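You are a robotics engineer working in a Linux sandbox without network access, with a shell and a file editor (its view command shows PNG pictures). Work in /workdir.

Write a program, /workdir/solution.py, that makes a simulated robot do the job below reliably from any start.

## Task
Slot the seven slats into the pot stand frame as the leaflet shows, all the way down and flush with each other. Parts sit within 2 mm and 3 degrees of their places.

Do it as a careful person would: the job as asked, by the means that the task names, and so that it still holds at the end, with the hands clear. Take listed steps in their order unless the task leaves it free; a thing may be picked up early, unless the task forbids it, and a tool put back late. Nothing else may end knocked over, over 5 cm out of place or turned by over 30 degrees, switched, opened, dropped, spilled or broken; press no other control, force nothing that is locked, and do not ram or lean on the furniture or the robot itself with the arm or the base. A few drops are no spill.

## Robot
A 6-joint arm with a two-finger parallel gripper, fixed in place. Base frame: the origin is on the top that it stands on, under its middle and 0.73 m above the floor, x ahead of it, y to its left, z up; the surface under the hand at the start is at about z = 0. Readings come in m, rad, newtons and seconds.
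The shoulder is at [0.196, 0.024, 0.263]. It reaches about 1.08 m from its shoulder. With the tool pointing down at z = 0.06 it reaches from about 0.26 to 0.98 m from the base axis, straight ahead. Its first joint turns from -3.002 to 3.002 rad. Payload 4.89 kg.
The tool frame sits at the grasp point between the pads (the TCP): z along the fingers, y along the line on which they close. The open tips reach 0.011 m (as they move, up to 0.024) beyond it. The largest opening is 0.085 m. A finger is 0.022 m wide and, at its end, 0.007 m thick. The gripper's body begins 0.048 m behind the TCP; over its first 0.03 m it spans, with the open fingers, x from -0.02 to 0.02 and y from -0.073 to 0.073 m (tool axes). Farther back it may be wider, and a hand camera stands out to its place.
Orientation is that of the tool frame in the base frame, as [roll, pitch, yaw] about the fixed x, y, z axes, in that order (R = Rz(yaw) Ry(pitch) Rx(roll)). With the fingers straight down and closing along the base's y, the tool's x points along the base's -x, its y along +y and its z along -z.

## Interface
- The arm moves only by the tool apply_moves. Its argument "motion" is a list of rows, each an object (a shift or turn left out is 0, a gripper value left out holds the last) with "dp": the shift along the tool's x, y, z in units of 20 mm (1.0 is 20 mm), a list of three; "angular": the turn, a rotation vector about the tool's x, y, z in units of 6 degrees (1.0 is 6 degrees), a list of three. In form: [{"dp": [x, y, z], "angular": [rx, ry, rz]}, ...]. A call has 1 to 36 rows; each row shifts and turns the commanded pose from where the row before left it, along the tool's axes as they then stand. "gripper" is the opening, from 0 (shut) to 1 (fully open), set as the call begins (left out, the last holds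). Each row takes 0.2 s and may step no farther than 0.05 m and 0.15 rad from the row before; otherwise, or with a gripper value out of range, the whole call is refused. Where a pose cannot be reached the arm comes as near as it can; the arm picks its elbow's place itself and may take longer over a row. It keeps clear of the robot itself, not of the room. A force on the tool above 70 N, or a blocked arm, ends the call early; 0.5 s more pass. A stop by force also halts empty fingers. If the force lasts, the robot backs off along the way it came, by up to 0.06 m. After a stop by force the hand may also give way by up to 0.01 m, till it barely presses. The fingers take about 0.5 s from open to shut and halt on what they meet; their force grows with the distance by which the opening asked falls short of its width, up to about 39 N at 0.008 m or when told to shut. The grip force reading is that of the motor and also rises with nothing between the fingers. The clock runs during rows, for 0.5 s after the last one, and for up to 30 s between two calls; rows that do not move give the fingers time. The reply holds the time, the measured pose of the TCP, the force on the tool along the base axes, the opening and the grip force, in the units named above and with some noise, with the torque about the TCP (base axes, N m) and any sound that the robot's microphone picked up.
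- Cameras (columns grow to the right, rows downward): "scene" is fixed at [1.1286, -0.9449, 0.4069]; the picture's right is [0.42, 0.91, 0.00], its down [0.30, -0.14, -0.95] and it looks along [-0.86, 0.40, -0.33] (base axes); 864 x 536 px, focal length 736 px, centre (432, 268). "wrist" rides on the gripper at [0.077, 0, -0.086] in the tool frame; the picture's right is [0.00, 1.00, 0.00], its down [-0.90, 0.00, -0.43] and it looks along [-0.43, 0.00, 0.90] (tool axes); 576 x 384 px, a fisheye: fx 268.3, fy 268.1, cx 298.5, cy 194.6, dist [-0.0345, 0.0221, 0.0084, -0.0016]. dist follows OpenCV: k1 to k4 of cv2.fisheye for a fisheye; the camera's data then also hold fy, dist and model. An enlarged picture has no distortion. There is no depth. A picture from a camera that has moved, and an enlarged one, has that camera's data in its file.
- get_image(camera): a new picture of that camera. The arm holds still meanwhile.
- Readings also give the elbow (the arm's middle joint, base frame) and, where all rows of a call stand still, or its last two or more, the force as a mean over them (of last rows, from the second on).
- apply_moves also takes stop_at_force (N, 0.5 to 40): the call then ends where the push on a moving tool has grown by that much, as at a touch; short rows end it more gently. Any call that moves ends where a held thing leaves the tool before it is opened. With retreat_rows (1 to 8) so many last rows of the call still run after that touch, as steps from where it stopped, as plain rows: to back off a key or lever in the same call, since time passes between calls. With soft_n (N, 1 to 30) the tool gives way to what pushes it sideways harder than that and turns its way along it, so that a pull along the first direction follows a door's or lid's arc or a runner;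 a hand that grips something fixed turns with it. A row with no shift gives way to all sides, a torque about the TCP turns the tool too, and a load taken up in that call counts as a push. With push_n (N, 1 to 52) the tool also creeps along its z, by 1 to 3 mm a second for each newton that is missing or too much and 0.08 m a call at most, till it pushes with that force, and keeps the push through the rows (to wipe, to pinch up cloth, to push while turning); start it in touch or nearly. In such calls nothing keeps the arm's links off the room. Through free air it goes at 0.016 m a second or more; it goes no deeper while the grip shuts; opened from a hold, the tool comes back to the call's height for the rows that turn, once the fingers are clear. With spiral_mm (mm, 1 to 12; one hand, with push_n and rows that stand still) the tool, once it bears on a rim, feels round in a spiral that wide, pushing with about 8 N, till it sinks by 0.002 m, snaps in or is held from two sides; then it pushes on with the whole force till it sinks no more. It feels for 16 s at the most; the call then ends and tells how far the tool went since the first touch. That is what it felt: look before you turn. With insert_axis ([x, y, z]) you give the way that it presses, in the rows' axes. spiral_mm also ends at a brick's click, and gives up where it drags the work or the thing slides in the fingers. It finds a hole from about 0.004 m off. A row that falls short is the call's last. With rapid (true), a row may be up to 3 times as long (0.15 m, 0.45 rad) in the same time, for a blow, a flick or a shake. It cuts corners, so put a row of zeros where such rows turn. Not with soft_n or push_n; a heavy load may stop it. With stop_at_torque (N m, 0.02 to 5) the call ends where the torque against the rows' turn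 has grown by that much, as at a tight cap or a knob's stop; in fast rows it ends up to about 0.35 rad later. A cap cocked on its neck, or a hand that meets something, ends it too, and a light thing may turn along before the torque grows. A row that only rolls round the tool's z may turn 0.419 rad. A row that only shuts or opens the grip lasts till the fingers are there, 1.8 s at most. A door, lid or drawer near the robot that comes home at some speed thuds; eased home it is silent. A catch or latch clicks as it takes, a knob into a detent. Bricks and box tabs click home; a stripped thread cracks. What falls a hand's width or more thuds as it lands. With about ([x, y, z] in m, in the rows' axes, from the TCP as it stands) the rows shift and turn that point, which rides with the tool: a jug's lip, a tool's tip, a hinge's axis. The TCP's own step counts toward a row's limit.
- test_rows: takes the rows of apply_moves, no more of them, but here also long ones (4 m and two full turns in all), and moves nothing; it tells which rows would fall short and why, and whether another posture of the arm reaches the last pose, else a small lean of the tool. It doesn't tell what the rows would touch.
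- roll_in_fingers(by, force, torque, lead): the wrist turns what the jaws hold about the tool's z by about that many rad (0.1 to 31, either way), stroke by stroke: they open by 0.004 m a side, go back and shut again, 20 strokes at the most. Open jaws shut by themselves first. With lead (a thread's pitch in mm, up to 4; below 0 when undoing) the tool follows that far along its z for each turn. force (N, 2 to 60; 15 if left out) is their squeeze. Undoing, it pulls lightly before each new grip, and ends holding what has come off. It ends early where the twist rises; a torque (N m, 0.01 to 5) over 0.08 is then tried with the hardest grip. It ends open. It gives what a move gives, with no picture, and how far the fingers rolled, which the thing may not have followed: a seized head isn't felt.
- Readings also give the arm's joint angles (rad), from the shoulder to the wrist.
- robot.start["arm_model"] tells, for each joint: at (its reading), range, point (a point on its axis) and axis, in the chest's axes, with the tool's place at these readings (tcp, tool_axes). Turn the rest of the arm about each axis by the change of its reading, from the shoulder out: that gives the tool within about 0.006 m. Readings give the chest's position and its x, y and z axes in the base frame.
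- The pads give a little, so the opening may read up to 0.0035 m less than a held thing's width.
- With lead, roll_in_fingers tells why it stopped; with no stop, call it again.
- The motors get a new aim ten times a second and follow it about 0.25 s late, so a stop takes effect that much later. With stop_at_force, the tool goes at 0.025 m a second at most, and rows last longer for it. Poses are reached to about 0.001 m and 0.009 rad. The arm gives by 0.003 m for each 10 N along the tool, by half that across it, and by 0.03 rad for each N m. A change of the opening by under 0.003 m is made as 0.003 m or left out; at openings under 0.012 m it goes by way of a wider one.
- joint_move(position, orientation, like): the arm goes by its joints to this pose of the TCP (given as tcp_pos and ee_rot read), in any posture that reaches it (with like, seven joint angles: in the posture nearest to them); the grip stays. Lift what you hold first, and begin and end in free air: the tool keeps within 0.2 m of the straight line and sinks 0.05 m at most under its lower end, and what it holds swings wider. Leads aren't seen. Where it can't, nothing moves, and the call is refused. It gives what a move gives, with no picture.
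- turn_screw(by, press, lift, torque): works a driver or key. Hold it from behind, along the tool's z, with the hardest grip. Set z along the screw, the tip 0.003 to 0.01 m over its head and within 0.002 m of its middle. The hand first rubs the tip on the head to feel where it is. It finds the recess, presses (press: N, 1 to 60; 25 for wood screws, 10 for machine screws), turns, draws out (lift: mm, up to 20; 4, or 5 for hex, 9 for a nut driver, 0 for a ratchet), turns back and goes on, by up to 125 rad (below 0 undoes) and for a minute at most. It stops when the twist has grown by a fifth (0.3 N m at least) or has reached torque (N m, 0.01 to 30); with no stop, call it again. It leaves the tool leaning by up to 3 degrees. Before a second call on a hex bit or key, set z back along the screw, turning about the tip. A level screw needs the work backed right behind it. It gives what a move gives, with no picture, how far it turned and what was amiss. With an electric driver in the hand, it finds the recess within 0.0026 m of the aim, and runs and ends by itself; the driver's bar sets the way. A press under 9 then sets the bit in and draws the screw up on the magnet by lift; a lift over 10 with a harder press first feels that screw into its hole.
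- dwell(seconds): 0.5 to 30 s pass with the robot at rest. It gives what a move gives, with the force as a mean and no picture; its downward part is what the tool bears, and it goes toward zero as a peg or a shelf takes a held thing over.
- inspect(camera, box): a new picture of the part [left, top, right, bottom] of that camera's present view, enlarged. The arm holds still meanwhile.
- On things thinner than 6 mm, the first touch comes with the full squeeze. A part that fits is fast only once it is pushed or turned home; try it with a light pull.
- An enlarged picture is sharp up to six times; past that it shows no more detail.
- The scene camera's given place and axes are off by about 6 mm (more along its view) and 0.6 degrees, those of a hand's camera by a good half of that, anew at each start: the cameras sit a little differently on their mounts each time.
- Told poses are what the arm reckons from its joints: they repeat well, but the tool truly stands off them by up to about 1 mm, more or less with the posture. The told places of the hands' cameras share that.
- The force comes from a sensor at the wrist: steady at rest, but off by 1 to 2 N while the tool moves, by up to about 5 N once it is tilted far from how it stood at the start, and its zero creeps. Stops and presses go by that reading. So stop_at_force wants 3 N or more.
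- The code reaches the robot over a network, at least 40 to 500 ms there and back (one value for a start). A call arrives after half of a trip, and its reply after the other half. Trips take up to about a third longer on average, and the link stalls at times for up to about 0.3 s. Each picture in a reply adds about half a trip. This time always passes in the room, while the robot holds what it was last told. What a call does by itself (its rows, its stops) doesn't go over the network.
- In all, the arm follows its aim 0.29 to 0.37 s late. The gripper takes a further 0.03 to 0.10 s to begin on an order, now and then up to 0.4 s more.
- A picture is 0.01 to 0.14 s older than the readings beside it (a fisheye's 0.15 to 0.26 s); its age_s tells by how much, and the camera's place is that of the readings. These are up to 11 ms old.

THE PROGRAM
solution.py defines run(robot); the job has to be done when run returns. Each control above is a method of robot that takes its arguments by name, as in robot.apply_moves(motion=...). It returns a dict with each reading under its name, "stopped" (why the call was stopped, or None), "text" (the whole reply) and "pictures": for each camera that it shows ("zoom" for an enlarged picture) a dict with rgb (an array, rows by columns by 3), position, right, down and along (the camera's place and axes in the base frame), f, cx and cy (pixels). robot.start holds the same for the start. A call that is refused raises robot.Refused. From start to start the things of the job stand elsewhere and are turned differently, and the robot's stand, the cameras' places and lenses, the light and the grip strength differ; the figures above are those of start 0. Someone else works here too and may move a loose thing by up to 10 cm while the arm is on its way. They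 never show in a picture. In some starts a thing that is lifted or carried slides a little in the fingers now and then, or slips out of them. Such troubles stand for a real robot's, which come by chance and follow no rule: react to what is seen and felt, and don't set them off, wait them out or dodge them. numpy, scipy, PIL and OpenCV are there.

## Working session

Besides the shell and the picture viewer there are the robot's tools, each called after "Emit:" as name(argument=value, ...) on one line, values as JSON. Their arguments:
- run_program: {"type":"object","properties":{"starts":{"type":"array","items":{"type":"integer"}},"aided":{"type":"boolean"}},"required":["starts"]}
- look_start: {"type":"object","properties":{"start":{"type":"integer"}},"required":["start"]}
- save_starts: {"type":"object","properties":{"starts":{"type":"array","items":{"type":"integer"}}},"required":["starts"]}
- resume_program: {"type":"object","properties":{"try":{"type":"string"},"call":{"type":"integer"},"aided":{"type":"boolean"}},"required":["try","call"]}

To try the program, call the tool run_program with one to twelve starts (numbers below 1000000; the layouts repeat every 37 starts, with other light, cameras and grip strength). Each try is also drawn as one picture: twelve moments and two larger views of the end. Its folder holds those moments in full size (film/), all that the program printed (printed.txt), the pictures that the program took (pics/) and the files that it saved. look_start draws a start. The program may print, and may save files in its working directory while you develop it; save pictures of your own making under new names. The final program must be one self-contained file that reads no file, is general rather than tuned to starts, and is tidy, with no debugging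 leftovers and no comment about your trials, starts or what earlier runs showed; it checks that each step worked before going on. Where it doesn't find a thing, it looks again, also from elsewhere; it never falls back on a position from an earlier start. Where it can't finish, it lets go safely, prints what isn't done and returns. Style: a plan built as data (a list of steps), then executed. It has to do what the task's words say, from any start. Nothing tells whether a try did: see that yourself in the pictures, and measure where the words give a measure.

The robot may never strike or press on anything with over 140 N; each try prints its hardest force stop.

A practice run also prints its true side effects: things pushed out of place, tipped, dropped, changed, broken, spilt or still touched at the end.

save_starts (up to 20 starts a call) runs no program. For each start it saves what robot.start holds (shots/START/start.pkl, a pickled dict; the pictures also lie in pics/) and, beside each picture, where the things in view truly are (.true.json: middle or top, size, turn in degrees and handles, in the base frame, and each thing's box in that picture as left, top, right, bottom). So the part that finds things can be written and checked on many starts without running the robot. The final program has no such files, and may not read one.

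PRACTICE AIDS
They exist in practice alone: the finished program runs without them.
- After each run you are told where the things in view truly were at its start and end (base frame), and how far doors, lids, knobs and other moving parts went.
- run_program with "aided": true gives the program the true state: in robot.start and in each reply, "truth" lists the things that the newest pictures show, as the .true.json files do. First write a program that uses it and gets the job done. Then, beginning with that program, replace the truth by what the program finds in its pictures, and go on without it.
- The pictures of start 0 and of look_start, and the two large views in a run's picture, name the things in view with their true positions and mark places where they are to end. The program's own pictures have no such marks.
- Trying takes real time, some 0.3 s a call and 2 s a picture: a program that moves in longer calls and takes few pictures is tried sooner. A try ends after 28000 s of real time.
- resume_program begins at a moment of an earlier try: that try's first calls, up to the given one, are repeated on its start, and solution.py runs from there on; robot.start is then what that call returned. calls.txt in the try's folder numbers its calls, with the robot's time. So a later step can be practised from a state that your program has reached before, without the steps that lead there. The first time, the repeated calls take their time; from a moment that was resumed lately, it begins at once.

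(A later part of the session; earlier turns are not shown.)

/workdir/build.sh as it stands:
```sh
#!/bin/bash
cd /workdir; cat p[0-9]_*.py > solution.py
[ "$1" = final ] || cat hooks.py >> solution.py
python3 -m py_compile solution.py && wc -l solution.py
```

```bash
cd /workdir && cat p3_hand.py p4_job.py hooks.py dev.py build.sh; ls runs/009_start0; cat runs/009_start0/log.txt | head -150
```

```text
# ------------------------------------------------------------------ the arm and hand

FULL_OPENING = 85 * MM
CAMERA_IN_TOOL = (77 * MM, 0, -86 * MM)
WIDE_BOX = [125, 10, 471, 366]
CLOSE_BOX = [160, 15, 436, 300]


def tip_reach(opening):
    """How far the finger tips stand beyond the TCP."""
    return float(np.interp(opening, np.array([17, 29, 42, 85]) * MM, np.array([24.3, 23.6, 22.2, 11]) * MM))


def gripper_bodies(opening):
    """The gripper's fingers, links and palm as convex bodies in the tool's axes."""
    tip, inner = tip_reach(opening), opening / 2
    finger = block((-12 * MM, inner, tip - 40 * MM), (12 * MM, inner + 15 * MM, tip + MM))
    links = np.vstack([block((-20 * MM, inner + MM, tip - 44 * MM), (20 * MM, inner + 24 * MM, tip - 32 * MM)),
                       block((-20 * MM, 9 * MM, -62 * MM), (20 * MM, 72 * MM, -44 * MM))])
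    palm = block((-30 * MM, -45 * MM, -80 * MM), (22 * MM, 45 * MM, -50 * MM))
    return [finger, links, finger * [1, -1, 1], links * [1, -1, 1], palm]


def tool_pose(position, yaw, lean=(0, 0, 0)):
    """The tool pointing down with its x along yaw, then leaned by a level rotation vector."""
    return make_pose(position, lean) @ level_pose(0, 0, 0, yaw) @ FLIP


def lean_of(pose):
    """The level rotation vector that takes straight down to the tool's z."""
    axis = np.cross([0, 0, -1], pose[:3, 2])
    size = np.linalg.norm(axis)
    return axis / max(size, 1e-9) * np.arctan2(size, -pose[2, 2])


class Hand:
    """Moves the tool along straight lines, works the fingers and takes pictures."""

    def __init__(self, robot):
        self.robot = robot
        self.reading = robot.start
        self.aim = self.pose
        seen = inverse(self.pose) @ camera_pose(robot.start["pictures"]["wrist"])
        self.mount = make_pose(CAMERA_IN_TOOL, seen[:3, :3])
        model = robot.start["arm_model"]
        points, axes = np.array(model["point"]), np.array(model["axis"])
        across = np.eye(3) - np.outer(axes[1], axes[1])
        self.hub = points[0] + robot.start["chest position"]
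        self.arm_length = sum(np.linalg.norm(across @ (points[b] - points[a])) for a, b in ((1, 3), (3, 4)))
        self.side_offset = abs((points[5] - points[0]) @ axes[1])
        self.wrist_offset = np.linalg.norm(across @ (points[6] - points[4]) - (
            (points[6] - points[4]) @ axes[6]) * axes[6])
        self.hand_length = (np.array(model["tcp"]) - points[5]) @ axes[6]

    @property
    def pose(self):
        turn = Rotation.from_euler("xyz", self.reading["ee_rot"]).as_matrix()
        return make_pose(self.reading["tcp_pos"], turn)

    @property
    def opening(self):
        return self.reading["width"]

    def outward(self, position):
        """Level direction from the first joint to the position."""
        away = np.append((position - self.hub)[:2], 0)
        return away / np.linalg.norm(away)

    def inward_yaw(self, position):
        away = self.outward(position)
        return np.arctan2(-away[1], -away[0])

    def twist(self, pose):
        """The tool's yaw from the middle of the wrist's range, where the camera faces the base."""
        upright = make_pose(rotation=-lean_of(pose)) @ pose
        return wrap(yaw_of(upright) - self.inward_yaw(pose[:3, 3]))

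    def slack(self, pose):
        """How far the arm is from being fully stretched at this tool pose."""
        wrist = pose[:3, 3] - self.hand_length * pose[:3, 2] - self.hub
        out = np.sqrt(max(wrist[0] ** 2 + wrist[1] ** 2 - self.side_offset ** 2, 0))
        lean = np.arctan2(pose[:3, 2] @ self.outward(pose[:3, 3]), -pose[2, 2])
        return self.arm_length - np.hypot(out - self.wrist_offset * np.cos(lean),
                                          wrist[2] - self.wrist_offset * np.sin(lean))

    def path(self, start, goal, step):
        """Poses along a straight line, turning the way round that the wrist allows."""
        leans, twists = [lean_of(p) for p in (start, goal)], [self.twist(p) for p in (start, goal)]
        swing = abs(wrap(self.inward_yaw(goal[:3, 3]) - self.inward_yaw(start[:3, 3])))
        turn = abs(twists[1] - twists[0]) + np.linalg.norm(leans[1] - leans[0]) + 1.5 * swing
        count = int(np.ceil(max(np.linalg.norm(goal[:3, 3] - start[:3, 3]) / step, turn / 0.13, 1)))
        poses = []
        for share in np.arange(1, count + 1) / count:
            position, twist, lean = [a + share * (b - a) for a, b in
                                     ((start[:3, 3], goal[:3, 3]), twists, leans)]
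            poses.append(tool_pose(position, twist + self.inward_yaw(position), lean))
        return poses

    def move(self, *goals, step=30 * MM, opening=None, settle=0, touch=None):
        """Go through the goals; with touch, only until that force is felt. True if it got there."""
        poses = [self.aim]
        for goal in goals:
            poses += self.path(poses[-1], goal, step)
        poses += [poses[-1]] * settle
        options = {} if opening is None else {"gripper": opening / FULL_OPENING}
        if touch:
            options["stop_at_force"] = touch
        for first in range(0, len(poses) - 1, 36):
            leg = poses[first:first + 37]
            changes = [inverse(a) @ b for a, b in zip(leg, leg[1:])]
            rows = [{"dp": (c[:3, 3] / (20 * MM)).tolist(), "angular": (turn_of(c) / (6 * DEG)).tolist()}
                    for c in changes]
            self.reading = self.robot.apply_moves(motion=rows, **options)
            miss = inverse(leg[-1]) @ self.pose
            if (self.reading["stopped"] or np.linalg.norm(miss[:3, 3]) > 5 * MM
                    or np.linalg.norm(turn_of(miss)) > 2.5 * DEG):
                self.aim = self.pose
                return False
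            self.aim = leg[-1]
        return True

    def set_opening(self, opening):
        self.move(opening=opening, settle=1)

    def look(self, box=None):
        """A view from the hand camera: all of it, or the box enlarged."""
        if box is None:
            picture = self.robot.get_image(camera="wrist")["pictures"]["wrist"]
        else:
            picture = self.robot.inspect(camera="wrist", box=box)["pictures"]["zoom"]
        bodies = [carry(self.pose, body) for body in gripper_bodies(self.opening)]
        return View(picture, self.pose @ self.mount, bodies)

    def look_from_room(self):
        picture = self.robot.get_image(camera="scene")["pictures"]["scene"]
        return View(picture, camera_pose(picture))


# ------------------------------------------------------------------ the job

class Trouble(Exception):
    """A step did not work out."""


Seat = namedtuple("Seat", "size colour offset")

HIGH = 0.34
CARRY = 0.09
HOVER = 44 * MM
BITE = {"long": 12 * MM, "short": 7.5 * MM}
TIP = tip_reach(THICK)
IN_HAND = (6 * MM, 0.6 * MM, 2 * MM, 0.3 * DEG, 2 * DEG, 0.4 * DEG)


def seat_pose(frame, seat):
    if seat.size == "long":
        return frame @ level_pose(0, seat.offset, POCKET_FLOOR, 0)
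    return frame @ level_pose(seat.offset, 0, POCKET_FLOOR, np.pi / 2)


class Job:
    def __init__(self, robot):
        self.hand = Hand(robot)
        self.frame = None
        self.table = None
        self.seated = {}

    def facing(self, position, twist=0.0):
        position = np.asarray(position, float)
        return tool_pose(position, self.hand.inward_yaw(position) + twist)

    def over_frame(self, height, twist, shift=(0, 0)):
        return self.facing([*(self.frame[:2, 3] + shift), height], twist)

    def reaching(self, point, axis, back):
        """The most upright tool pose in reach, back from the point, whose jaws lie along axis."""
        hand = self.hand
        out = hand.outward(point)
        axis = -axis if axis @ out > 0 else axis
        for lean in np.arange(0, 41) * DEG:
            z = out * np.sin(lean) - np.array([0, 0, np.cos(lean)])
            y = np.cross(z, axis)
            y /= np.linalg.norm(y)
            pose = make_pose(point - back * z, np.column_stack([np.cross(y, z), y, z]))
            if hand.slack(pose) > 3 * MM:
                return pose
        raise Trouble("a slat lies out of reach")

    def find_frame(self):
        hand = self.hand
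        hand.move(at_height(hand.aim, HIGH))
        room = TopMap([hand.look_from_room()], hand.hub, 1.1, 5 * MM, (3 * MM, 17 * MM))
        for _, place in frame_places(room):
            out = hand.outward(place[:3, 3])
            radius = np.clip(np.linalg.norm((place[:3, 3] - hand.hub)[:2]), 0.45, 0.82)
            hand.move(self.facing([*(hand.hub + radius * out)[:2], HIGH]), settle=3)
            view = hand.look()
            top = TopMap([view], hand.aim[:2, 3], 0.45, 3 * MM, (3 * MM, 17 * MM))
            score, guess = frame_places(top, 1)[0]
            fit = fit_part([view], "frame", "brown", guess, (20 * MM, 20 * MM, 5 * MM, 0, 0, 10 * DEG), 8 * MM)
            if score > 0.4 and fit.support > 0.6:
                self.frame = at_height(fit.pose, HEIGHT / 2)
                return
        raise Trouble("the frame was not found")

    def calibrate(self):
        hand = self.hand
        views = []
        for height, twist, shift, box in (
                (0.24, 0, (0, 0), None), (0.24, 115, (0, 0), None), (0.12, 115, (0, 0), WIDE_BOX),
                (0.14, 0, (0.04, 0), WIDE_BOX), (0.14, 0, (-0.04, 0), WIDE_BOX),
                (0.12, -115, (0, 0), WIDE_BOX), (0.24, -115, (0, 0), None)):
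            hand.move(self.over_frame(height, twist * DEG, shift), settle=3)
            views.append(hand.look(box))
        error, self.frame = fit_mount(views, self.frame)
        hand.mount = hand.mount @ error
        self.table = TopMap([v for v in views if v.fisheye is not None], self.frame[:2, 3], 0.46, 2 * MM)

    def travel(self, goal, **options):
        """Turn over the frame, where there is room, then go straight to the goal."""
        hand = self.hand
        middle = self.over_frame(max(CARRY, goal[2, 3]), 0)[:3, 3]
        hand.move(tool_pose(middle, yaw_of(hand.aim)), tool_pose(middle, yaw_of(goal)), goal, **options)

    def pick(self, seat):
        hand = self.hand
        places = [p for s, p in slat_places(self.table, seat.size, seat.colour) if s > 0.45
                  and all(distance(p, t) > 0.02 for t in self.taken)]
        guess = min(places, key=lambda p: distance(p, make_pose(hand.hub)))
        self.taken.append(guess)
        side = guess[:3, 1] * -np.sign(guess[:3, 1] @ hand.outward(guess[:3, 3]))
        self.travel(self.reaching(guess[:3, 3] + 0.03 * side + [0, 0, 0.10], guess[:3, 0], 0), opening=FULL_OPENING, settle=3)
        view = hand.look(WIDE_BOX)
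        top = TopMap([view], guess[:2, 3], 0.2, 2 * MM)
        score, guess = slat_places(top, seat.size, seat.colour, 1)[0]
        fit = fit_part([view], seat.size, seat.colour, guess)
        slat = fit.pose
        height = HEIGHT - BITE[seat.size]
        grasp = self.reaching(np.append(slat[:2, 3], height), slat[:3, 0], TIP)
        lean = np.linalg.norm(lean_of(grasp))
        opening = 21 * MM + 10 * MM * np.sin(lean)
        height = max(height, 1.5 * MM + (opening / 2 + 7 * MM) * abs(grasp[2, 1]) + 11 * MM * abs(grasp[2, 0]))
        grasp = self.reaching(np.append(slat[:2, 3], height), slat[:3, 0], TIP)
        hand.move(nudged(grasp, [0, 0, -25 * MM, 0, 0, 0]), opening=opening, settle=1)
        hand.move(grasp, step=3 * MM, touch=5)
        hand.set_opening(0)
        if slat[:3, 0] @ grasp[:3, 0] < 0:
            slat = slat @ HALF_TURN
        held = inverse(hand.pose) @ slat
        pitch = np.arctan2(held[2, 0], held[0, 0])
        grip = make_pose(held[:3, 3] * [1, 0, 1], (0, -pitch, 0)) @ FLIP
        hand.move(raised(hand.aim, CARRY - hand.aim[2, 3]))
        return grip

    def insert(self, seat, grip):
        hand = self.hand

        def tool_at(slat):
            options = [p @ inverse(grip) for p in (slat, slat @ HALF_TURN)]
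            return min(options, key=lambda p: abs(hand.twist(p)))

        goal = tool_at(at_height(seat_pose(self.frame, seat), HOVER))
        self.travel(at_height(goal, CARRY))
        hand.move(goal, touch=5, settle=3)
        for attempt in range(3):
            view = hand.look(WIDE_BOX)
            others = [s for p, k in self.seated.items() for s in placed_solids(p.size, seat_pose(self.frame, p))]
            frame = fit_part([view], "frame", "brown", self.frame, (20 * MM, 20 * MM, MM, 0, 0, 10 * DEG), hidden=others)
            held = fit_part([view], seat.size, seat.colour, hand.pose @ grip, IN_HAND)
            grip = inverse(hand.pose) @ held.pose
            self.frame = frame.pose
            home = seat_pose(self.frame, seat)
            if home[:3, 0] @ held.pose[:3, 0] < 0:
                home = home @ HALF_TURN
            goal = at_height(home, HOVER) @ inverse(grip)
            hand.move(goal, settle=2)
            end = home @ inverse(grip)
            floor = home[2, 3] + HEIGHT / 2 + MM + TIP
            bottom = at_height(end, max(end[2, 3], floor) if seat.size == "short" else end[2, 3] - 3 * MM)
            hand.move(raised(goal, -4 * MM if seat.size == "short" else -11 * MM), step=2 * MM, touch=5)
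            hand.move(bottom, step=MM, touch=6)
            short = hand.pose[2, 3] - max(bottom[2, 3], end[2, 3])
            print("short", short / MM)
            if short < 1.2 * MM:
                break
            hand.move(goal, step=3 * MM, settle=3)
        hand.set_opening(19 * MM)
        hand.move(raised(hand.aim, 25 * MM), step=8 * MM, settle=2)
        view = hand.look(WIDE_BOX)
        fit_part([view], seat.size, seat.colour, home, (2 * MM, 2 * MM, 5 * MM, 0, 3 * DEG, 2 * DEG))
        press = tool_pose(home[:3, 3] + [0, 0, HEIGHT / 2 + tip_reach(0)], yaw_of(hand.aim))
        hand.move(raised(press, 14 * MM), opening=0, settle=1)
        hand.move(raised(press, -5 * MM), step=1.5 * MM, touch=8)
        print("pressed", (hand.pose[2, 3] - press[2, 3]) / MM)
        hand.move(at_height(hand.aim, CARRY))
        self.seated[seat] = True

    def place(self, seat):
        self.insert(seat, self.pick(seat))

    def finish(self):
        self.hand.move(self.over_frame(0.12, self.hand.twist(self.hand.aim)), opening=FULL_OPENING, settle=3)
        view = self.hand.look(WIDE_BOX)


PLAN = [
    (Job.find_frame,),
    (Job.calibrate,),
    (Job.place, Seat("long", "red", 0)),
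    (Job.place, Seat("long", "pale", PITCH)),
    (Job.place, Seat("long", "pale", -PITCH)),
    (Job.place, Seat("short", "pale", PITCH / 2)),
    (Job.place, Seat("short", "pale", -PITCH / 2)),
    (Job.place, Seat("short", "red", 1.5 * PITCH)),
    (Job.place, Seat("short", "red", -1.5 * PITCH)),
    (Job.finish,),
]


def run(robot):
    job = Job(robot)
    job.taken = []
    for action, *arguments in PLAN:
        action(job, *arguments)


# ---- development hooks (not in the final file)
import pickle, sys, traceback
np.set_printoptions(suppress=True,precision=2,linewidth=200)
_LOG=open('log.txt','w'); _REC=[]
def _log(*a): print(*a,file=_LOG); _LOG.flush()
< truncated lines 332-417 >
...frame z=340.0 lean=0 err [ 0.25 -0.44  0.    0.21 -0.11 -0.08] F [0.0, -0.1, -0.3] M [0.02, 0.0, 0.0] w 85.3  
  view 1 find_frame
    fit find_frame frame brown sup 1.00 n 117 at [ 315.28 -728.29   11.15    0.      0.    130.61] chg [ 0.42 -0.89  1.15  0.    0.   -1.39]
  10.7 calibrate z=240.3 lean=0 err [-0.11 -0.02 -0.3   0.21 -0.11 -0.11] F [-0.2, -0.1, 0.0] M [0.01, -0.02, 0.01] w 85.3  
  view 2 calibrate
  16.4 calibrate z=239.9 lean=0 err [-0.15 -0.3   0.1  -0.02  0.11 -0.11] F [-0.2, -0.3, 0.5] M [0.02, -0.02, 0.0] w 85.3  
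  view 3 calibrate
  19.7 calibrate z=120.1 lean=0 err [-0.29 -0.3  -0.1  -0.02  0.11 -0.11] F [0.1, -0.5, 0.2] M [0.08, 0.03, 0.0] w 85.3  
  view 4 calibrate
  25.3 calibrate z=140.7 lean=0 err [-0.24  0.03 -0.7   0.21 -0.   -0.16] F [0.1, -0.4, -0.2] M [0.05, 0.04, 0.0] w 85.3  
  view 5 calibrate
  28.5 calibrate z=140.5 lean=0 err [ 0.08  0.04 -0.5   0.21 -0.   -0.21] F [-0.2, 0.1, 0.1] M [-0.03, -0.02, 0.03] w 85.3  
  view 6 calibrate
  34.3 calibrate z=120.1 lean=0 err [-0.14  0.43 -0.1   0.02  0.    0.12] F [0.2, -0.2, 0.1] M [0.02, 0.01, 0.04] w 85.3  
  view 7 calibrate
  37.7 calibrate z=240.3 lean=0 err [-0.29 -0.06 -0.3   0.03  0.    0.06] F [0.3, -0.2, -0.4] M [0.04, 0.05, 0.01] w 85.3  
  view 8 calibrate
  mount [-1.37 -0.62  1.82 -0.03 -0.08 -0.09] frame [ 313.83 -728.95   10.      0.      0.    130.58]
    places long red [(0.98, 463, -768, 39), (0.71, 395, -588, 88), (0.71, 395, -558, 88), (0.7, 187, -604, 36)]
  44.7 travel z=110.5 lean=0 err [ 0.33  0.39 -0.5  -0.02 -0.11  0.08] F [0.0, 0.0, -0.1] M [0.01, 0.0, 0.02] w 85.3  
  view 9 pick
    places long red [(0.76, 213, -596, 31)]
    fit pick long red sup 0.54 n 128 at [ 218.79 -590.6    10.      0.      0.     33.92] chg [7.57 2.76 0.   0.   0.   1.92]
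  47.6 pick z=57.2 lean=0 err [ 0.23  0.4   0.1   0.21 -0.11 -0.06] F [-0.3, -0.3, 0.6] M [0.02, -0.02, 0.01] w 21.2  
  50.6 pick z=32.4 lean=0 err [ 0.09  0.42 -0.1   0.21 -0.11 -0.06] F [0.2, -0.1, -0.1] M [0.01, 0.05, 0.0] w 21.2  
  52.2 set_opening z=32.7 lean=0 err  F [-0.1, -0.7, 0.4] M [0.07, 0.02, 0.01] w 11.9  
  53.7 pick z=90.3 lean=0 err [ 0.09  0.06 -0.3   0.21 -0.11 -0.06] F [0.3, -0.1, -0.1] M [0.02, 0.04, 0.02] w 11.9  
  58.9 travel z=89.9 lean=0 err [-0.96  0.08  0.1   0.32 -0.   -0.11] F [0.1, -0.1, 0.1] M [0.04, 0.03, 0.0] w 11.9  
  61.6 insert z=67.0 lean=0 err [-0.83 -0.07 -0.3   0.21  0.   -0.05] F [-0.1, -0.3, -0.2] M [0.05, -0.01, 0.02] w 11.9  
  view 10 insert
    fit insert frame brown sup 0.96 n 276 at [ 313.72 -728.87   10.02    0.      0.    130.62] chg [0.13 0.04 0.02 0.   0.   0.03]
    fit insert long red sup 0.37 n 88 at [ 315.14 -731.05   44.78    0.26    0.31  130.45] chg [-1.61  0.23  0.48  0.06  0.31 -0.19]
  64.1 insert z=66.5 lean=0 err [-0.61 -0.23 -0.28 -0.15 -0.08  0.23] F [0.2, -0.4, -0.2] M [0.07, 0.03, 0.01] w 11.9  
  66.4 insert z=55.3 lean=0 err [-0.59  0.05 -0.08 -0.15 -0.08  0.23] F [0.1, -0.3, 0.0] M [0.02, 0.03, 0.02] w 11.9  
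  71.2 insert z=39.5 lean=1 err [-1.11 -0.26 -2.26 -0.15 -0.71  0.11] F [-0.6, 1.1, 4.4] M [-0.16, -0.18, 0.04] w 11.9  
>> short -0.7438690672204387
  73.2 set_opening z=39.3 lean=1 err  F [-0.2, -0.2, 0.3] M [0.02, -0.01, 0.02] w 18.8  
  75.5 insert z=61.9 lean=0 err [-0.95  0.01  0.34  0.03 -0.2   0.11] F [-0.1, -0.1, -0.2] M [0.03, -0.01, 0.02] w 18.8  
  view 11 insert
    fit insert long red sup 0.72 n 207 at [ 312.18 -726.88   20.32   -0.      0.76  130.54] chg [ 2.52 -0.13  2.31 -0.    0.76 -0.07]
  77.8 insert z=66.1 lean=0 err [-0.39  0.56  0.22 -0.03 -0.    0.11] F [-0.1, 0.0, -0.2] M [0.01, 0.0, 0.0] w 0.0  
  81.5 insert z=47.6 lean=0 err [-0.86  0.03 -0.28 -0.03 -0.11  0.11] F [-0.4, 0.8, 2.6] M [-0.03, -0.04, 0.04] w 0.0  
>> pressed -4.717285614405091
  83.1 insert z=89.0 lean=0 err [-0.35  0.21  1.   -0.03 -0.11  0.11] F [-0.3, 0.2, -0.6] M [-0.03, -0.03, 0.01] w 0.0  
    places long pale [(0.98, 449, -856, 39), (0.96, 501, -878, 44), (0.78, 267, -386, 127), (0.78, 279, -400, 127)]
  88.6 travel z=109.9 lean=0 err [ 0.29 -0.25  0.1  -0.02 -0.    0.  ] F [-0.2, -0.6, -0.1] M [0.07, -0.04, 0.02] w 85.3  
  view 12 pick
    places long pale [(0.77, 287, -412, 127)]
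    fit pick long pale sup 0.57 n 115 at [ 287.9  -416.45   10.      0.      0.    128.61] chg [-2.8   2.11  0.    0.    0.    0.61]
  91.6 pick z=56.7 lean=0 err [-0.06 -0.17  0.6   0.03  0.    0.1 ] F [-0.1, -0.2, 0.5] M [0.04, 0.0, 0.01] w 20.3  
  94.5 pick z=31.4 lean=0 err [-0.29 -0.35  0.9   0.09 -0.06  0.1 ] F [-0.2, -0.5, 0.0] M [0.07, -0.01, 0.0] w 20.3  
  96.1 set_opening z=31.5 lean=0 err  F [-0.2, 0.1, -0.2] M [-0.03, -0.01, 0.03] w 11.9  
  97.6 pick z=88.9 lean=0 err [-0.12 -0.09  1.1   0.03  0.    0.1 ] F [-0.1, 0.0, -0.5] M [-0.02, 0.01, 0.0] w 11.9  
  101.5 travel z=88.5 lean=0 err [-0.59  0.58  1.5   0.09 -0.17 -0.19] F [0.0, -0.1, 0.1] M [0.02, 0.03, 0.03] w 11.9  
  104.2 insert z=64.8 lean=0 err [-0.82  0.38  0.7   0.09 -0.17 -0.19] F [-0.2, -0.6, 0.3] M [0.09, -0.01, 0.01] w 11.9  
  view 13 insert
    fit insert frame brown sup 1.00 n 251 at [ 313.89 -728.63   10.11    0.      0.    130.66] chg [ 0.07 -0.29  0.09  0.    0.    0.04]
    fit insert long pale sup 0.54 n 152 at [ 286.61 -752.17   45.06    0.18    0.7   130.7 ] chg [ 0.84  0.09  1.76  0.09  0.53 -0.1 ]
  106.8 insert z=62.8 lean=0 err [-0.83  0.24  0.92 -0.   -0.01 -0.04] F [-0.4, -0.1, 0.1] M [0.02, -0.03, 0.02] w 11.9  
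  109.1 insert z=52.1 lean=0 err [-0.87  0.6   0.62 -0.   -0.01 -0.04] F [0.0, -0.2, -0.1] M [0.05, 0.03, 0.02] w 11.9  
  113.8 insert z=36.5 lean=1 err [-1.16  0.2  -1.68 -0.01  0.56  0.07] F [0.4, 0.1, 4.2] M [0.22, 0.17, -0.01] w 11.9  
>> short -1.333250547883788
  115.8 set_opening z=36.7 lean=1 err  F [0.8, 0.8, 1.3] M [0.02, 0.0, 0.02] w 18.8  
  118.1 insert z=59.0 lean=1 err [-0.35 -0.    0.83 -0.23 -0.01 -0.04] F [0.0, 0.0, 0.2] M [0.0, 0.03, 0.0] w 19.1  
  view 14 insert
    fit insert long pale sup 0.79 n 223 at [ 286.03 -752.2    21.47   -0.     -0.37  131.36] chg [ 0.27  0.49  3.37 -0.   -0.37  0.71]
  121.2 insert z=64.9 lean=0 err [-0.04  0.79  1.51  0.09 -0.11  0.07] F [0.3, -0.3, -0.3] M [0.05, 0.07, 0.0] w 0.0  
  125.0 insert z=47.7 lean=0 err [-0.35  0.39 -0.29  0.09 -0.11  0.07] F [-0.4, 0.8, 2.8] M [0.06, -0.01, 0.02] w 0.0  
>> pressed -4.705687835202949
  126.5 insert z=88.4 lean=0 err [-0.13  0.44  1.6   0.09 -0.23  0.07] F [-0.1, -0.3, -0.5] M [0.02, 0.0, 0.01] w 0.0  
    places long pale [(0.98, 449, -856, 39), (0.96, 501, -878, 44), (0.78, 267, -386, 127), (0.78, 279, -400, 127)]
  133.1 travel z=108.8 lean=0 err [ 0.07 -0.16  1.2  -0.09  0.   -0.11] F [-0.4, -0.2, 0.3] M [0.0, -0.06, 0.01] w 85.3  
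  view 15 pick
    places long pale [(0.98, 445, -858, 39)]
    fit pick long pale sup 0.93 n 153 at [ 448.62 -855.67   10.      0.      0.     38.55] chg [ 4.23  0.72  0.    0.    0.   -1.45]
  135.9 pick z=56.0 lean=4 err [ 0.55  0.54  1.21  0.17 -0.04 -0.25] F [-0.4, -0.1, 0.0] M [0.02, -0.04, 0.04] w 21.2  
  138.8 pick z=30.3 lean=4 err [ 0.46 -0.21  1.92  0.17 -0.04 -0.25] F [-0.3, -0.1, 0.5] M [0.02, -0.03, 0.04] w 21.2  
  140.4 set_opening z=30.5 lean=4 err  F [-0.2, 0.1, 0.6] M [0.05, -0.04, 0.06] w 11.9  
  141.9 pick z=88.5 lean=4 err [ 0.46  0.46  1.53  0.17 -0.04 -0.25] F [0.1, -0.3, 0.3] M [0.05, 0.03, 0.03] w 11.9  
  147.4 travel z=88.1 lean=1 err [-0.97 -0.    1.92  0.04 -0.19  0.08] F [-0.4, -0.2, -0.2] M [0.01, -0.06, 0.02] w 11.9  
  150.2 insert z=62.9 lean=1 err [-0.55  0.89  1.68 -0.09 -0.19  0.08] F [-0.4, 0.0, 0.1] M [-0.01, -0.04, 0.04] w 11.9  
  view 16 insert
    fit insert frame brown sup 0.96 n 244 at [ 313.   -729.61   10.1     0.      0.    130.65] chg [-0.17  1.31 -0.01  0.    0.   -0.01]
    fit insert long pale sup 0.74 n 188 at [ 342.03 -705.24   45.5    -0.38    1.74  130.48] chg [ 0.06  0.32  3.17 -0.29  1.56 -0.09]
  152.8 insert z=59.8 lean=1 err [-0.25  0.97  1.6  -0.08  0.09 -0.18] F [0.1, 0.1, -0.2] M [-0.02, 0.01, 0.04] w 11.9  
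  155.1 insert z=50.2 lean=0 err [-0.5   0.2   0.21 -0.08 -0.37 -0.18] F [-1.2, 0.7, 2.7] M [-0.11, -0.15, -0.01] w 11.9  
  158.5 insert z=42.7 lean=0 err [  0.28  -0.18 -10.19  -0.08  -0.14  -0.18] F [-0.3, 0.2, 0.1] M [0.05, 0.06, 0.03] w 11.9 NOT-THERE ['stopped in row 12: the force on the tool changed by as much as was asked; the commanded pose now lies on the r']
>> short 7.1926132560095475
  161.7 insert z=61.6 lean=1 err [-0.25 -0.24 -0.19  0.1   0.09 -0.23] F [0.2, 0.1, -0.2] M [-0.02, 0.05, 0.03] w 11.9  
  view 17 insert
    fit insert frame brown sup 0.96 n 250 at [ 312.83 -729.66   10.21    0.      0.    130.63] chg [ 0.08  0.17  0.12  0.    0.   -0.03]
    fit insert long pale sup 0.80 n 193 at [ 340.2  -706.2    44.5     0.22    4.47  130.88] chg [ 0.27 -0.15  0.31  0.12  4.56 -0.01]
  164.2 insert z=61.3 lean=5 err [-0.47  0.53 -0.29 -0.08  0.17  0.16] F [0.0, -0.3, -0.9] M [0.06, 0.04, 0.02] w 11.9  
  166.6 insert z=50.0 lean=5 err [-0.28  0.59  0.03 -0.08  0.17  0.22] F [-0.2, 0.0, -0.1] M [0.0, -0.03, 0.03] w 11.9  
  171.0 insert z=37.7 lean=5 err [ 0.02  0.02 -5.45 -0.08 -0.11  0.16] F [0.1, -0.1, 0.5] M [-0.06, 0.0, 0.01] w 11.9 NOT-THERE ['stopped in row 17: the force on the tool changed by as much as was asked; the commanded pose now lies on the r']
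>> short 2.4344250639421334
  174.3 insert z=60.3 lean=5 err [-0.66  0.19  0.7   0.16  0.29  0.11] F [-0.2, 0.0, -0.7] M [0.01, -0.02, 0.02] w 11.9  
  view 18 insert
    fit insert frame brown sup 0.97 n 265 at [ 313.3  -730.      9.83    0.      0.    130.52] chg [-0.57 -0.14 -0.38  0.    0.   -0.1 ]
    fit insert long pale sup 0.79 n 187 at [ 340.54 -706.49   43.67    0.2     1.34  130.55] chg [0.05 0.02 0.42 0.04 1.63 0.01]
  176.9 insert z=60.5 lean=7 err [-0.61  0.49  0.01  0.2  -0.03  0.05] F [0.3, 0.0, 0.0] M [-0.01, 0.07, 0.04] w 11.9  
  179.2 insert z=50.8 lean=6 err [-0.28  0.11 -1.25  0.09 -0.31  0.05] F [-1.4, 1.4, 3.0] M [-0.1, -0.18, 0.04] w 11.9  
  183.0 insert z=41.9 lean=7 err [  1.15  -0.   -10.42   0.09  -0.14  -0.  ] F [-1.0, 0.6, 0.8] M [-0.04, -0.07, 0.0] w 11.9 NOT-THERE ['stopped in row 14: the force on the tool changed by as much as was asked; the commanded pose now lies on the r']
>> short 7.47997496736736
  186.1 insert z=60.6 lean=7 err [-0.05  0.3  -0.02  0.2  -0.03  0.05] F [0.0, -0.2, -0.5] M [0.06, -0.01, 0.01] w 11.9  
  187.7 set_opening z=60.5 lean=7 err  F [0.1, -0.1, -0.5] M [0.05, 0.0, 0.0] w 19.1  
  190.0 insert z=86.1 lean=7 err [-0.35  0.26 -0.56  0.36  0.49  0.11] F [-0.1, -0.1, -0.3] M [0.03, -0.02, -0.02] w 19.1  
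  view 19 insert
    fit insert long pale sup 0.99 n 228 at [ 340.81 -706.84   23.28   -0.      0.74  130.5 ] chg [-0.26  0.04  5.45 -0.    0.74 -0.02]
  192.3 insert z=66.0 lean=0 err [-0.74 -0.19  0.13  0.09  0.4   0.17] F [-0.4, -0.1, -0.1] M [0.06, -0.05, 0.03] w 0.0  
  196.3 insert z=52.1 lean=0 err [-0.64  0.15 -4.97  0.09  0.4   0.17] F [-0.3, -0.1, 1.4] M [0.06, -0.02, 0.02] w 0.0 NOT-THERE ['stopped in row 13: the force on the tool changed by as much as was asked; the commanded pose now lies on the r']
>> pressed -0.03253463958707847
  197.8 insert z=89.3 lean=0 err [ 0.21  0.05  0.7   0.    0.   -0.  ] F [-0.3, -0.3, -0.1] M [0.06, -0.05, 0.03] w 0.0  
    places short pale [(1.0, 273, -392, 132), (0.97, 167, -470, 139), (0.87, 437, -868, 31), (0.86, 465, -846, 44)]
  203.9 travel z=109.5 lean=0 err [-0.01 -0.82  0.5  -0.09 -0.11 -0.49] F [0.0, -0.4, 0.1] M [0.08, -0.02, 0.03] w 85.3  
  view 20 pick
    places short pale [(1.0, 173, -484, 135)]
    fit pick short pale sup 0.85 n 136 at [ 171.74 -481.88   10.      0.      0.    139.63] chg [ 3.64 -0.75  0.    0.    0.    3.63]
  206.9 pick z=60.5 lean=0 err [ 0.04 -1.25  1.3  -0.21  0.   -0.4 ] F [-0.1, -0.3, 0.4] M [0.04, -0.01, 0.02] w 20.9  
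  209.8 pick z=35.9 lean=0 err [ 0.12 -1.31  0.9  -0.21  0.   -0.4 ] F [0.0, 0.4, 0.2] M [-0.08, -0.01, 0.03] w 20.9  
  211.4 set_opening z=35.8 lean=0 err  F [-0.2, 0.4, 0.2] M [-0.1, -0.05, 0.04] w 11.9  
  213.0 pick z=88.9 lean=0 err [ 0.16 -0.95  1.1  -0.21  0.   -0.4 ] F [0.3, -0.3, -0.2] M [0.05, 0.05, 0.04] w 11.9  
  219.2 travel z=88.8 lean=0 err [ 0.11  0.18  1.2  -0.09 -0.12 -0.39] F [-0.2, -0.5, 0.0] M [0.07, -0.03, 0.05] w 11.9  
  221.7 insert z=69.0 lean=0 err [ 0.13  0.46  0.8  -0.03 -0.12 -0.5 ] F [-0.1, -0.1, -0.1] M [0.02, 0.02, 0.03] w 11.9  
  view 21 insert
    fit insert frame brown sup 0.98 n 279 at [ 313.34 -729.93   10.23    0.      0.    130.56] chg [ 0.03 -0.08  0.4   0.    0.    0.04]
    fit insert short pale sup 0.71 n 98 at [ 302.36 -715.92   44.96   -0.05   -0.44   40.9 ] chg [ 0.75  0.28  1.77 -0.02 -0.56 -0.12]
  224.3 insert z=67.0 lean=1 err [-0.24  0.4   1.04 -0.23 -0.07 -0.34] F [-0.4, 0.1, -0.2] M [0.01, -0.03, 0.02] w 11.9  
  226.1 insert z=63.0 lean=1 err [-0.02  0.45  1.04 -0.23 -0.07 -0.34] F [-0.2, -0.3, 0.1] M [0.05, -0.02, 0.03] w 11.9  
  229.2 insert z=57.2 lean=1 err [-0.    0.38 -3.67 -0.23 -0.07 -0.34] F [-0.3, -0.1, 0.1] M [0.02, -0.01, 0.02] w 11.9 NOT-THERE ['stopped in row 10: the force on the tool changed by as much as was asked; the commanded pose now lies on the r']
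>> short 3.6694793435237614
  231.7 insert z=68.0 lean=1 err [-0.22 -0.24  0.04  0.19  0.15  0.06] F [-0.3, 0.2, -0.3] M [-0.02, -0.03, 0.02] w 11.9  
  view 22 insert
    fit insert frame brown sup 0.98 n 279 at [ 313.21 -730.     10.21    0.      0.    130.57] chg [ 0.03  0.14 -0.02  0.    0.    0.01]
    fit insert short pale sup 0.73 n 99 at [ 301.3  -716.13   44.08    0.18   -0.24   40.48] chg [-0.01 -0.01  0.12 -0.   -0.08 -0.02]
  234.2 insert z=68.0 lean=1 err [-0.12 -0.2  -0.08  0.18  0.24  0.09] F [-0.1, 0.1, 0.0] M [-0.01, 0.01, 0.02] w 11.9  
  236.0 insert z=63.8 lean=1 err [-0.06 -0.28  0.12  0.18  0.24  0.09] F [-0.2, -0.2, 0.1] M [0.03, -0.02, 0.02] w 11.9  
  239.4 insert z=54.7 lean=1 err [-0.27 -0.05 -1.19  0.18  0.24  0.09] F [-0.6, -0.2, 0.0] M [0.05, -0.09, 0.03] w 11.9  
>> short 1.1941122871102494
  241.6 set_opening z=54.7 lean=1 err  F [-0.1, -0.2, 0.1] M [0.04, -0.03, 0.03] w 18.8  
  244.0 insert z=79.1 lean=1 err [-0.2  -0.13 -0.59  0.18  0.24  0.09] F [-0.3, -0.1, -0.4] M [0.01, -0.06, 0.02] w 18.8  
  view 23 insert
    fit insert short pale sup 0.75 n 147 at [ 301.59 -716.25   25.17    0.      2.25   40.57] chg [ 0.12 -0.    6.96  0.    2.25  0.  ]
  246.4 insert z=66.6 lean=0 err [ 0.36 -0.12 -0.09 -0.09  0.11  0.09] F [-0.3, 0.1, 0.0] M [0.0, -0.08, 0.04] w 0.0  
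  249.6 insert z=57.0 lean=0 err [-0.26  0.14 -9.49  0.02  0.11  0.09] F [0.1, 0.2, 1.1] M [0.02, -0.03, 0.02] w 0.0 NOT-THERE ['stopped in row 11: the force on the tool changed by as much as was asked; the commanded pose now lies on the r']
>> pressed 4.494112287110253
  251.3 insert z=89.7 lean=0 err [ 0.26 -0.3   0.3  -0.11 -0.    0.  ] F [0.0, 0.1, -0.6] M [0.01, 0.01, 0.0] w 0.0  
    places short pale [(1.0, 273, -392, 132), (0.97, 167, -470, 139), (0.87, 437, -868, 31), (0.86, 465, -846, 44)]
Traceback (most recent call last):
```

```bash
cd /workdir && cat hooks.py dev.py build.sh; ls runs/009_start0 runs/009_start0/film; cat shots/0/pics/*scene*.true.json | head -60
```

```text
# ---- development hooks (not in the final file)
import pickle, sys, traceback
np.set_printoptions(suppress=True,precision=2,linewidth=200)
_LOG=open('log.txt','w'); _REC=[]
def _log(*a): print(*a,file=_LOG); _LOG.flush()
def _p6(T): return np.r_[T[:3,3]*1000,np.degrees(Rotation.from_matrix(T[:3,:3]).as_euler('xyz'))]
_print=print
def print(*a,**k):
    if 'file' not in k: _print('>>',*a,file=_LOG)
    _print(*a,**k)
def _who(n=2): return sys._getframe(n).f_code.co_name
_N=[0]
_move=Hand.move
def move(self,*g,**k):
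    ok=_move(self,*g,**k); r=self.reading; _N[0]+=1
    e=''
    if g: d=inverse(g[-1])@self.pose; e=np.r_[d[:3,3]*1000,turn_of(d)/DEG]
    t=r['text'].split('\n'); extra=[x[:110] for x in t if not any(x.startswith(w) for w in ('clock','tcp_pos','ee_rot','ft_force','moment','width','finger_force','joint','elbow','chest','mean'))]
    _log(f"  {r['clock']:.1f} {_who()} z={r['tcp_pos'][2]*1000:.1f} lean={np.linalg.norm(lean_of(self.pose))/DEG:.0f} err",e,'F',r['ft_force'],'M',r['moment'],'w',round(r['width']*1000,1),'' if ok else 'NOT-THERE',extra or '')
    return ok
Hand.move=move
_vi=View.__init__
def vi(self,picture,pose,blockers=()):
    _vi(self,picture,pose,blockers); self.n=len(_REC)
    pic={k:v for k,v in picture.items() if k!='rgb'}
    _REC.append(dict(pic=pic,jpg=cv2.imencode('.png',np.asarray(picture['rgb'])[...,::-1])[1],pose=pose,blockers=blockers,fits=[],who=_who(3)))
View.__init__=vi
_look=Hand.look
def look(self,box=None):
    v=_look(self,box); _REC[v.n].update(tool=self.pose,opening=self.opening,who=_who()); _log('  view',v.n,_who()); return v
Hand.look=look
_fit=fit_part
def fit_part(views,shape,colour,guess,*a,**k):
    f=_fit(views,shape,colour,guess,*a,**k)
    for v in views: _REC[v.n]['fits'].append((shape,colour,guess,a,k,f.pose,f.support))
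    _log('    fit',_who(),shape,colour,'sup %.2f'%f.support,'n',sum(len(e.points) for e in f.edges),'at',_p6(f.pose),'chg',_p6(inverse(guess)@f.pose))
    return f
_fm=fit_mount
def fit_mount(views,frame):
    m,f=_fm(views,frame); _log('  mount',_p6(m),'frame',_p6(f))
    for v in views: _REC[v.n]['pose']=v.pose
    return m,f
_sp=slat_places
def slat_places(top,size,colour,*a,**k):
    o=_sp(top,size,colour,*a,**k); _log('    places',size,colour,[(round(s,2),*[int(x) for x in _p6(p)[[0,1,5]]]) for s,p in o]); return o
_run=run
def run(robot):
    try: _run(robot)
    except Exception: _log(traceback.format_exc()); raise
    finally: pickle.dump(_REC,open('rec.pkl','wb'))
import pickle,json,glob,os,sys,time
import numpy as np
np.set_printoptions(suppress=True,precision=2,linewidth=200)
for f in sorted(glob.glob('/workdir/p[0-9]_*.py')): exec(compile(open(f).read(),f,'exec'))
def draw(view,fits,k=1):
    im=cv2.resize(view.rgb[...,::-1].astype(np.uint8),None,fx=k,fy=k,interpolation=cv2.INTER_CUBIC)
    for shape,fit in fits:
        pts,_=outline(view,shape,fit.pose,())
        if len(pts):
            for p in (view.project(carry(fit.pose,pts))+.5)*k-.5: cv2.circle(im,tuple(np.round(p*16).astype(int)),8,(0,255,255),-1,shift=4)
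        for e in fit.edges:
            if e.view is view and len(e.points):
                er=edge_errors(e,fit.pose)
                for p,r in zip((e.pixels+.5)*k-.5,er): cv2.circle(im,tuple(np.round(p*16).astype(int)),10,(255,0,0) if abs(r)<1.3 else (255,0,255),-1,shift=4)
    return im
def layers(v):
    L=v.layers
    return np.clip(L['mat'][...,None]*[0,120,0]+L['red'][...,None]*[0,0,255]+L['pale'][...,None]*[0,255,255]+L['brown'][...,None]*[255,80,80],0,255).astype(np.uint8)
def mosaic(ims,n,name='/workdir/viz/a.png',s=1):
    h=max(i.shape[0] for i in ims); w=max(i.shape[1] for i in ims)
    ims=[cv2.copyMakeBorder(i,0,h-i.shape[0],0,w-i.shape[1],0) for i in ims]
    while len(ims)%n: ims.append(np.zeros_like(ims[0]))
    o=np.vstack([np.hstack(ims[i:i+n]) for i in range(0,len(ims),n)])
    cv2.imwrite(name,o if s==1 else cv2.resize(o,None,fx=s,fy=s,interpolation=cv2.INTER_AREA))
def p6(T): return np.r_[T[:3,3]*1000,np.degrees(Rotation.from_matrix(T[:3,:3]).as_euler('xyz'))]
def loadpic(path):
    d=json.load(open(path.replace('.png','.json'))); d['rgb']=cv2.imread(path)[...,::-1].copy(); return d
#!/bin/bash
cd /workdir; cat p[0-9]_*.py > solution.py
[ "$1" = final ] || cat hooks.py >> solution.py
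python3 -m py_compile solution.py && wc -l solution.py
runs/009_start0:
calls.txt
film
film.png
log.txt
pics
printed.txt
rec.pkl
solution.py

runs/009_start0/film:
00_0s.png
01_16s.png
02_34s.png
03_59s.png
04_78s.png
05_95s.png
06_109s.png
07_133s.png
08_158s.png
09_196s.png
10_219s.png
11_252s.png
{"time_s": 0.0, "things": [{"name": "pot stand frame", "centre": [0.314, -0.728, 0.01], "size": [0.188, 0.152, 0.02], "yaw": 131.0, "tilt": 0, "foot_top_z": [0.0, 0.02], "box": [217, 306, 404, 401]}, {"name": "long pale slat", "centre": [0.449, -0.855, 0.01], "size": [0.163, 0.012, 0.02], "yaw": -141.0, "tilt": 0, "foot_top_z": [0.0, 0.02], "box": [170, 395, 304, 454]}, {"name": "long red slat", "centre": [0.463, -0.767, 0.01], "size": [0.163, 0.012, 0.02], "yaw": -141.0, "tilt": 0, "foot_top_z": [0.0, 0.02], "box": [255, 384, 391, 439]}, {"name": "long pale slat", "centre": [0.5, -0.878, 0.01], "size": [0.163, 0.012, 0.02], "yaw": -136.0, "tilt": 0, "foot_top_z": [0.0, 0.02], "box": [147, 427, 299, 485]}, {"name": "short red slat", "centre": [0.205, -0.599, 0.01], "size": [0.127, 0.012, 0.02], "yaw": 34.0, "tilt": 0, "foot_top_z": [0.0, 0.02], "box": [343, 287, 420, 318]}, {"name": "short pale slat", "centre": [0.172, -0.481, 0.01], "size": [0.127, 0.012, 0.02], "yaw": 140.0, "tilt": 0, "foot_top_z": [0.0, 0.02], "box": [430, 263, 457, 303]}, {"name": "short pale slat", "centre": [0.278, -0.401, 0.01], "size": [0.127, 0.012, 0.02], "yaw": -51.0, "tilt": 0, "foot_top_z": [0.0, 0.02], "box": [505, 277, 542, 319]}, {"name": "short red slat", "centre": [0.394, -0.578, 0.01], "size": [0.127, 0.012, 0.02], "yaw": 87.0, "tilt": 0, "foot_top_z": [0.0, 0.02], "box": [403, 334, 500, 369]}, {"name": "yellow network plug", "centre": [0.099, -0.458, 0.007], "size": [0.016, 0.014, 0.051],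 "yaw": -135.0, "tilt": 90, "foot_top_z": [0.0, 0.014], "box": [429, 261, 444, 275]}, {"name": "blue network plug", "centre": [0.181, -0.362, 0.007], "size": [0.016, 0.014, 0.051], "yaw": -135.0, "tilt": 90, "foot_top_z": [0.0, 0.014], "box": [506, 267, 520, 282]}, {"name": "pot stand leaflet", "centre": [0.115, -0.842, 0.133], "size": [0.42, 0.193, 0.265], "yaw": 136.0, "tilt": 0, "foot_top_z": [0.0, 0.265], "box": [13, 106, 326, 394]}, {"name": "black round plug", "centre": [0.075, -0.316, 0.007], "size": [0.016, 0.014, 0.048], "yaw": -135.0, "tilt": 90, "foot_top_z": [0.0, 0.014], "box": [498, 246, 511, 258]}]}
```

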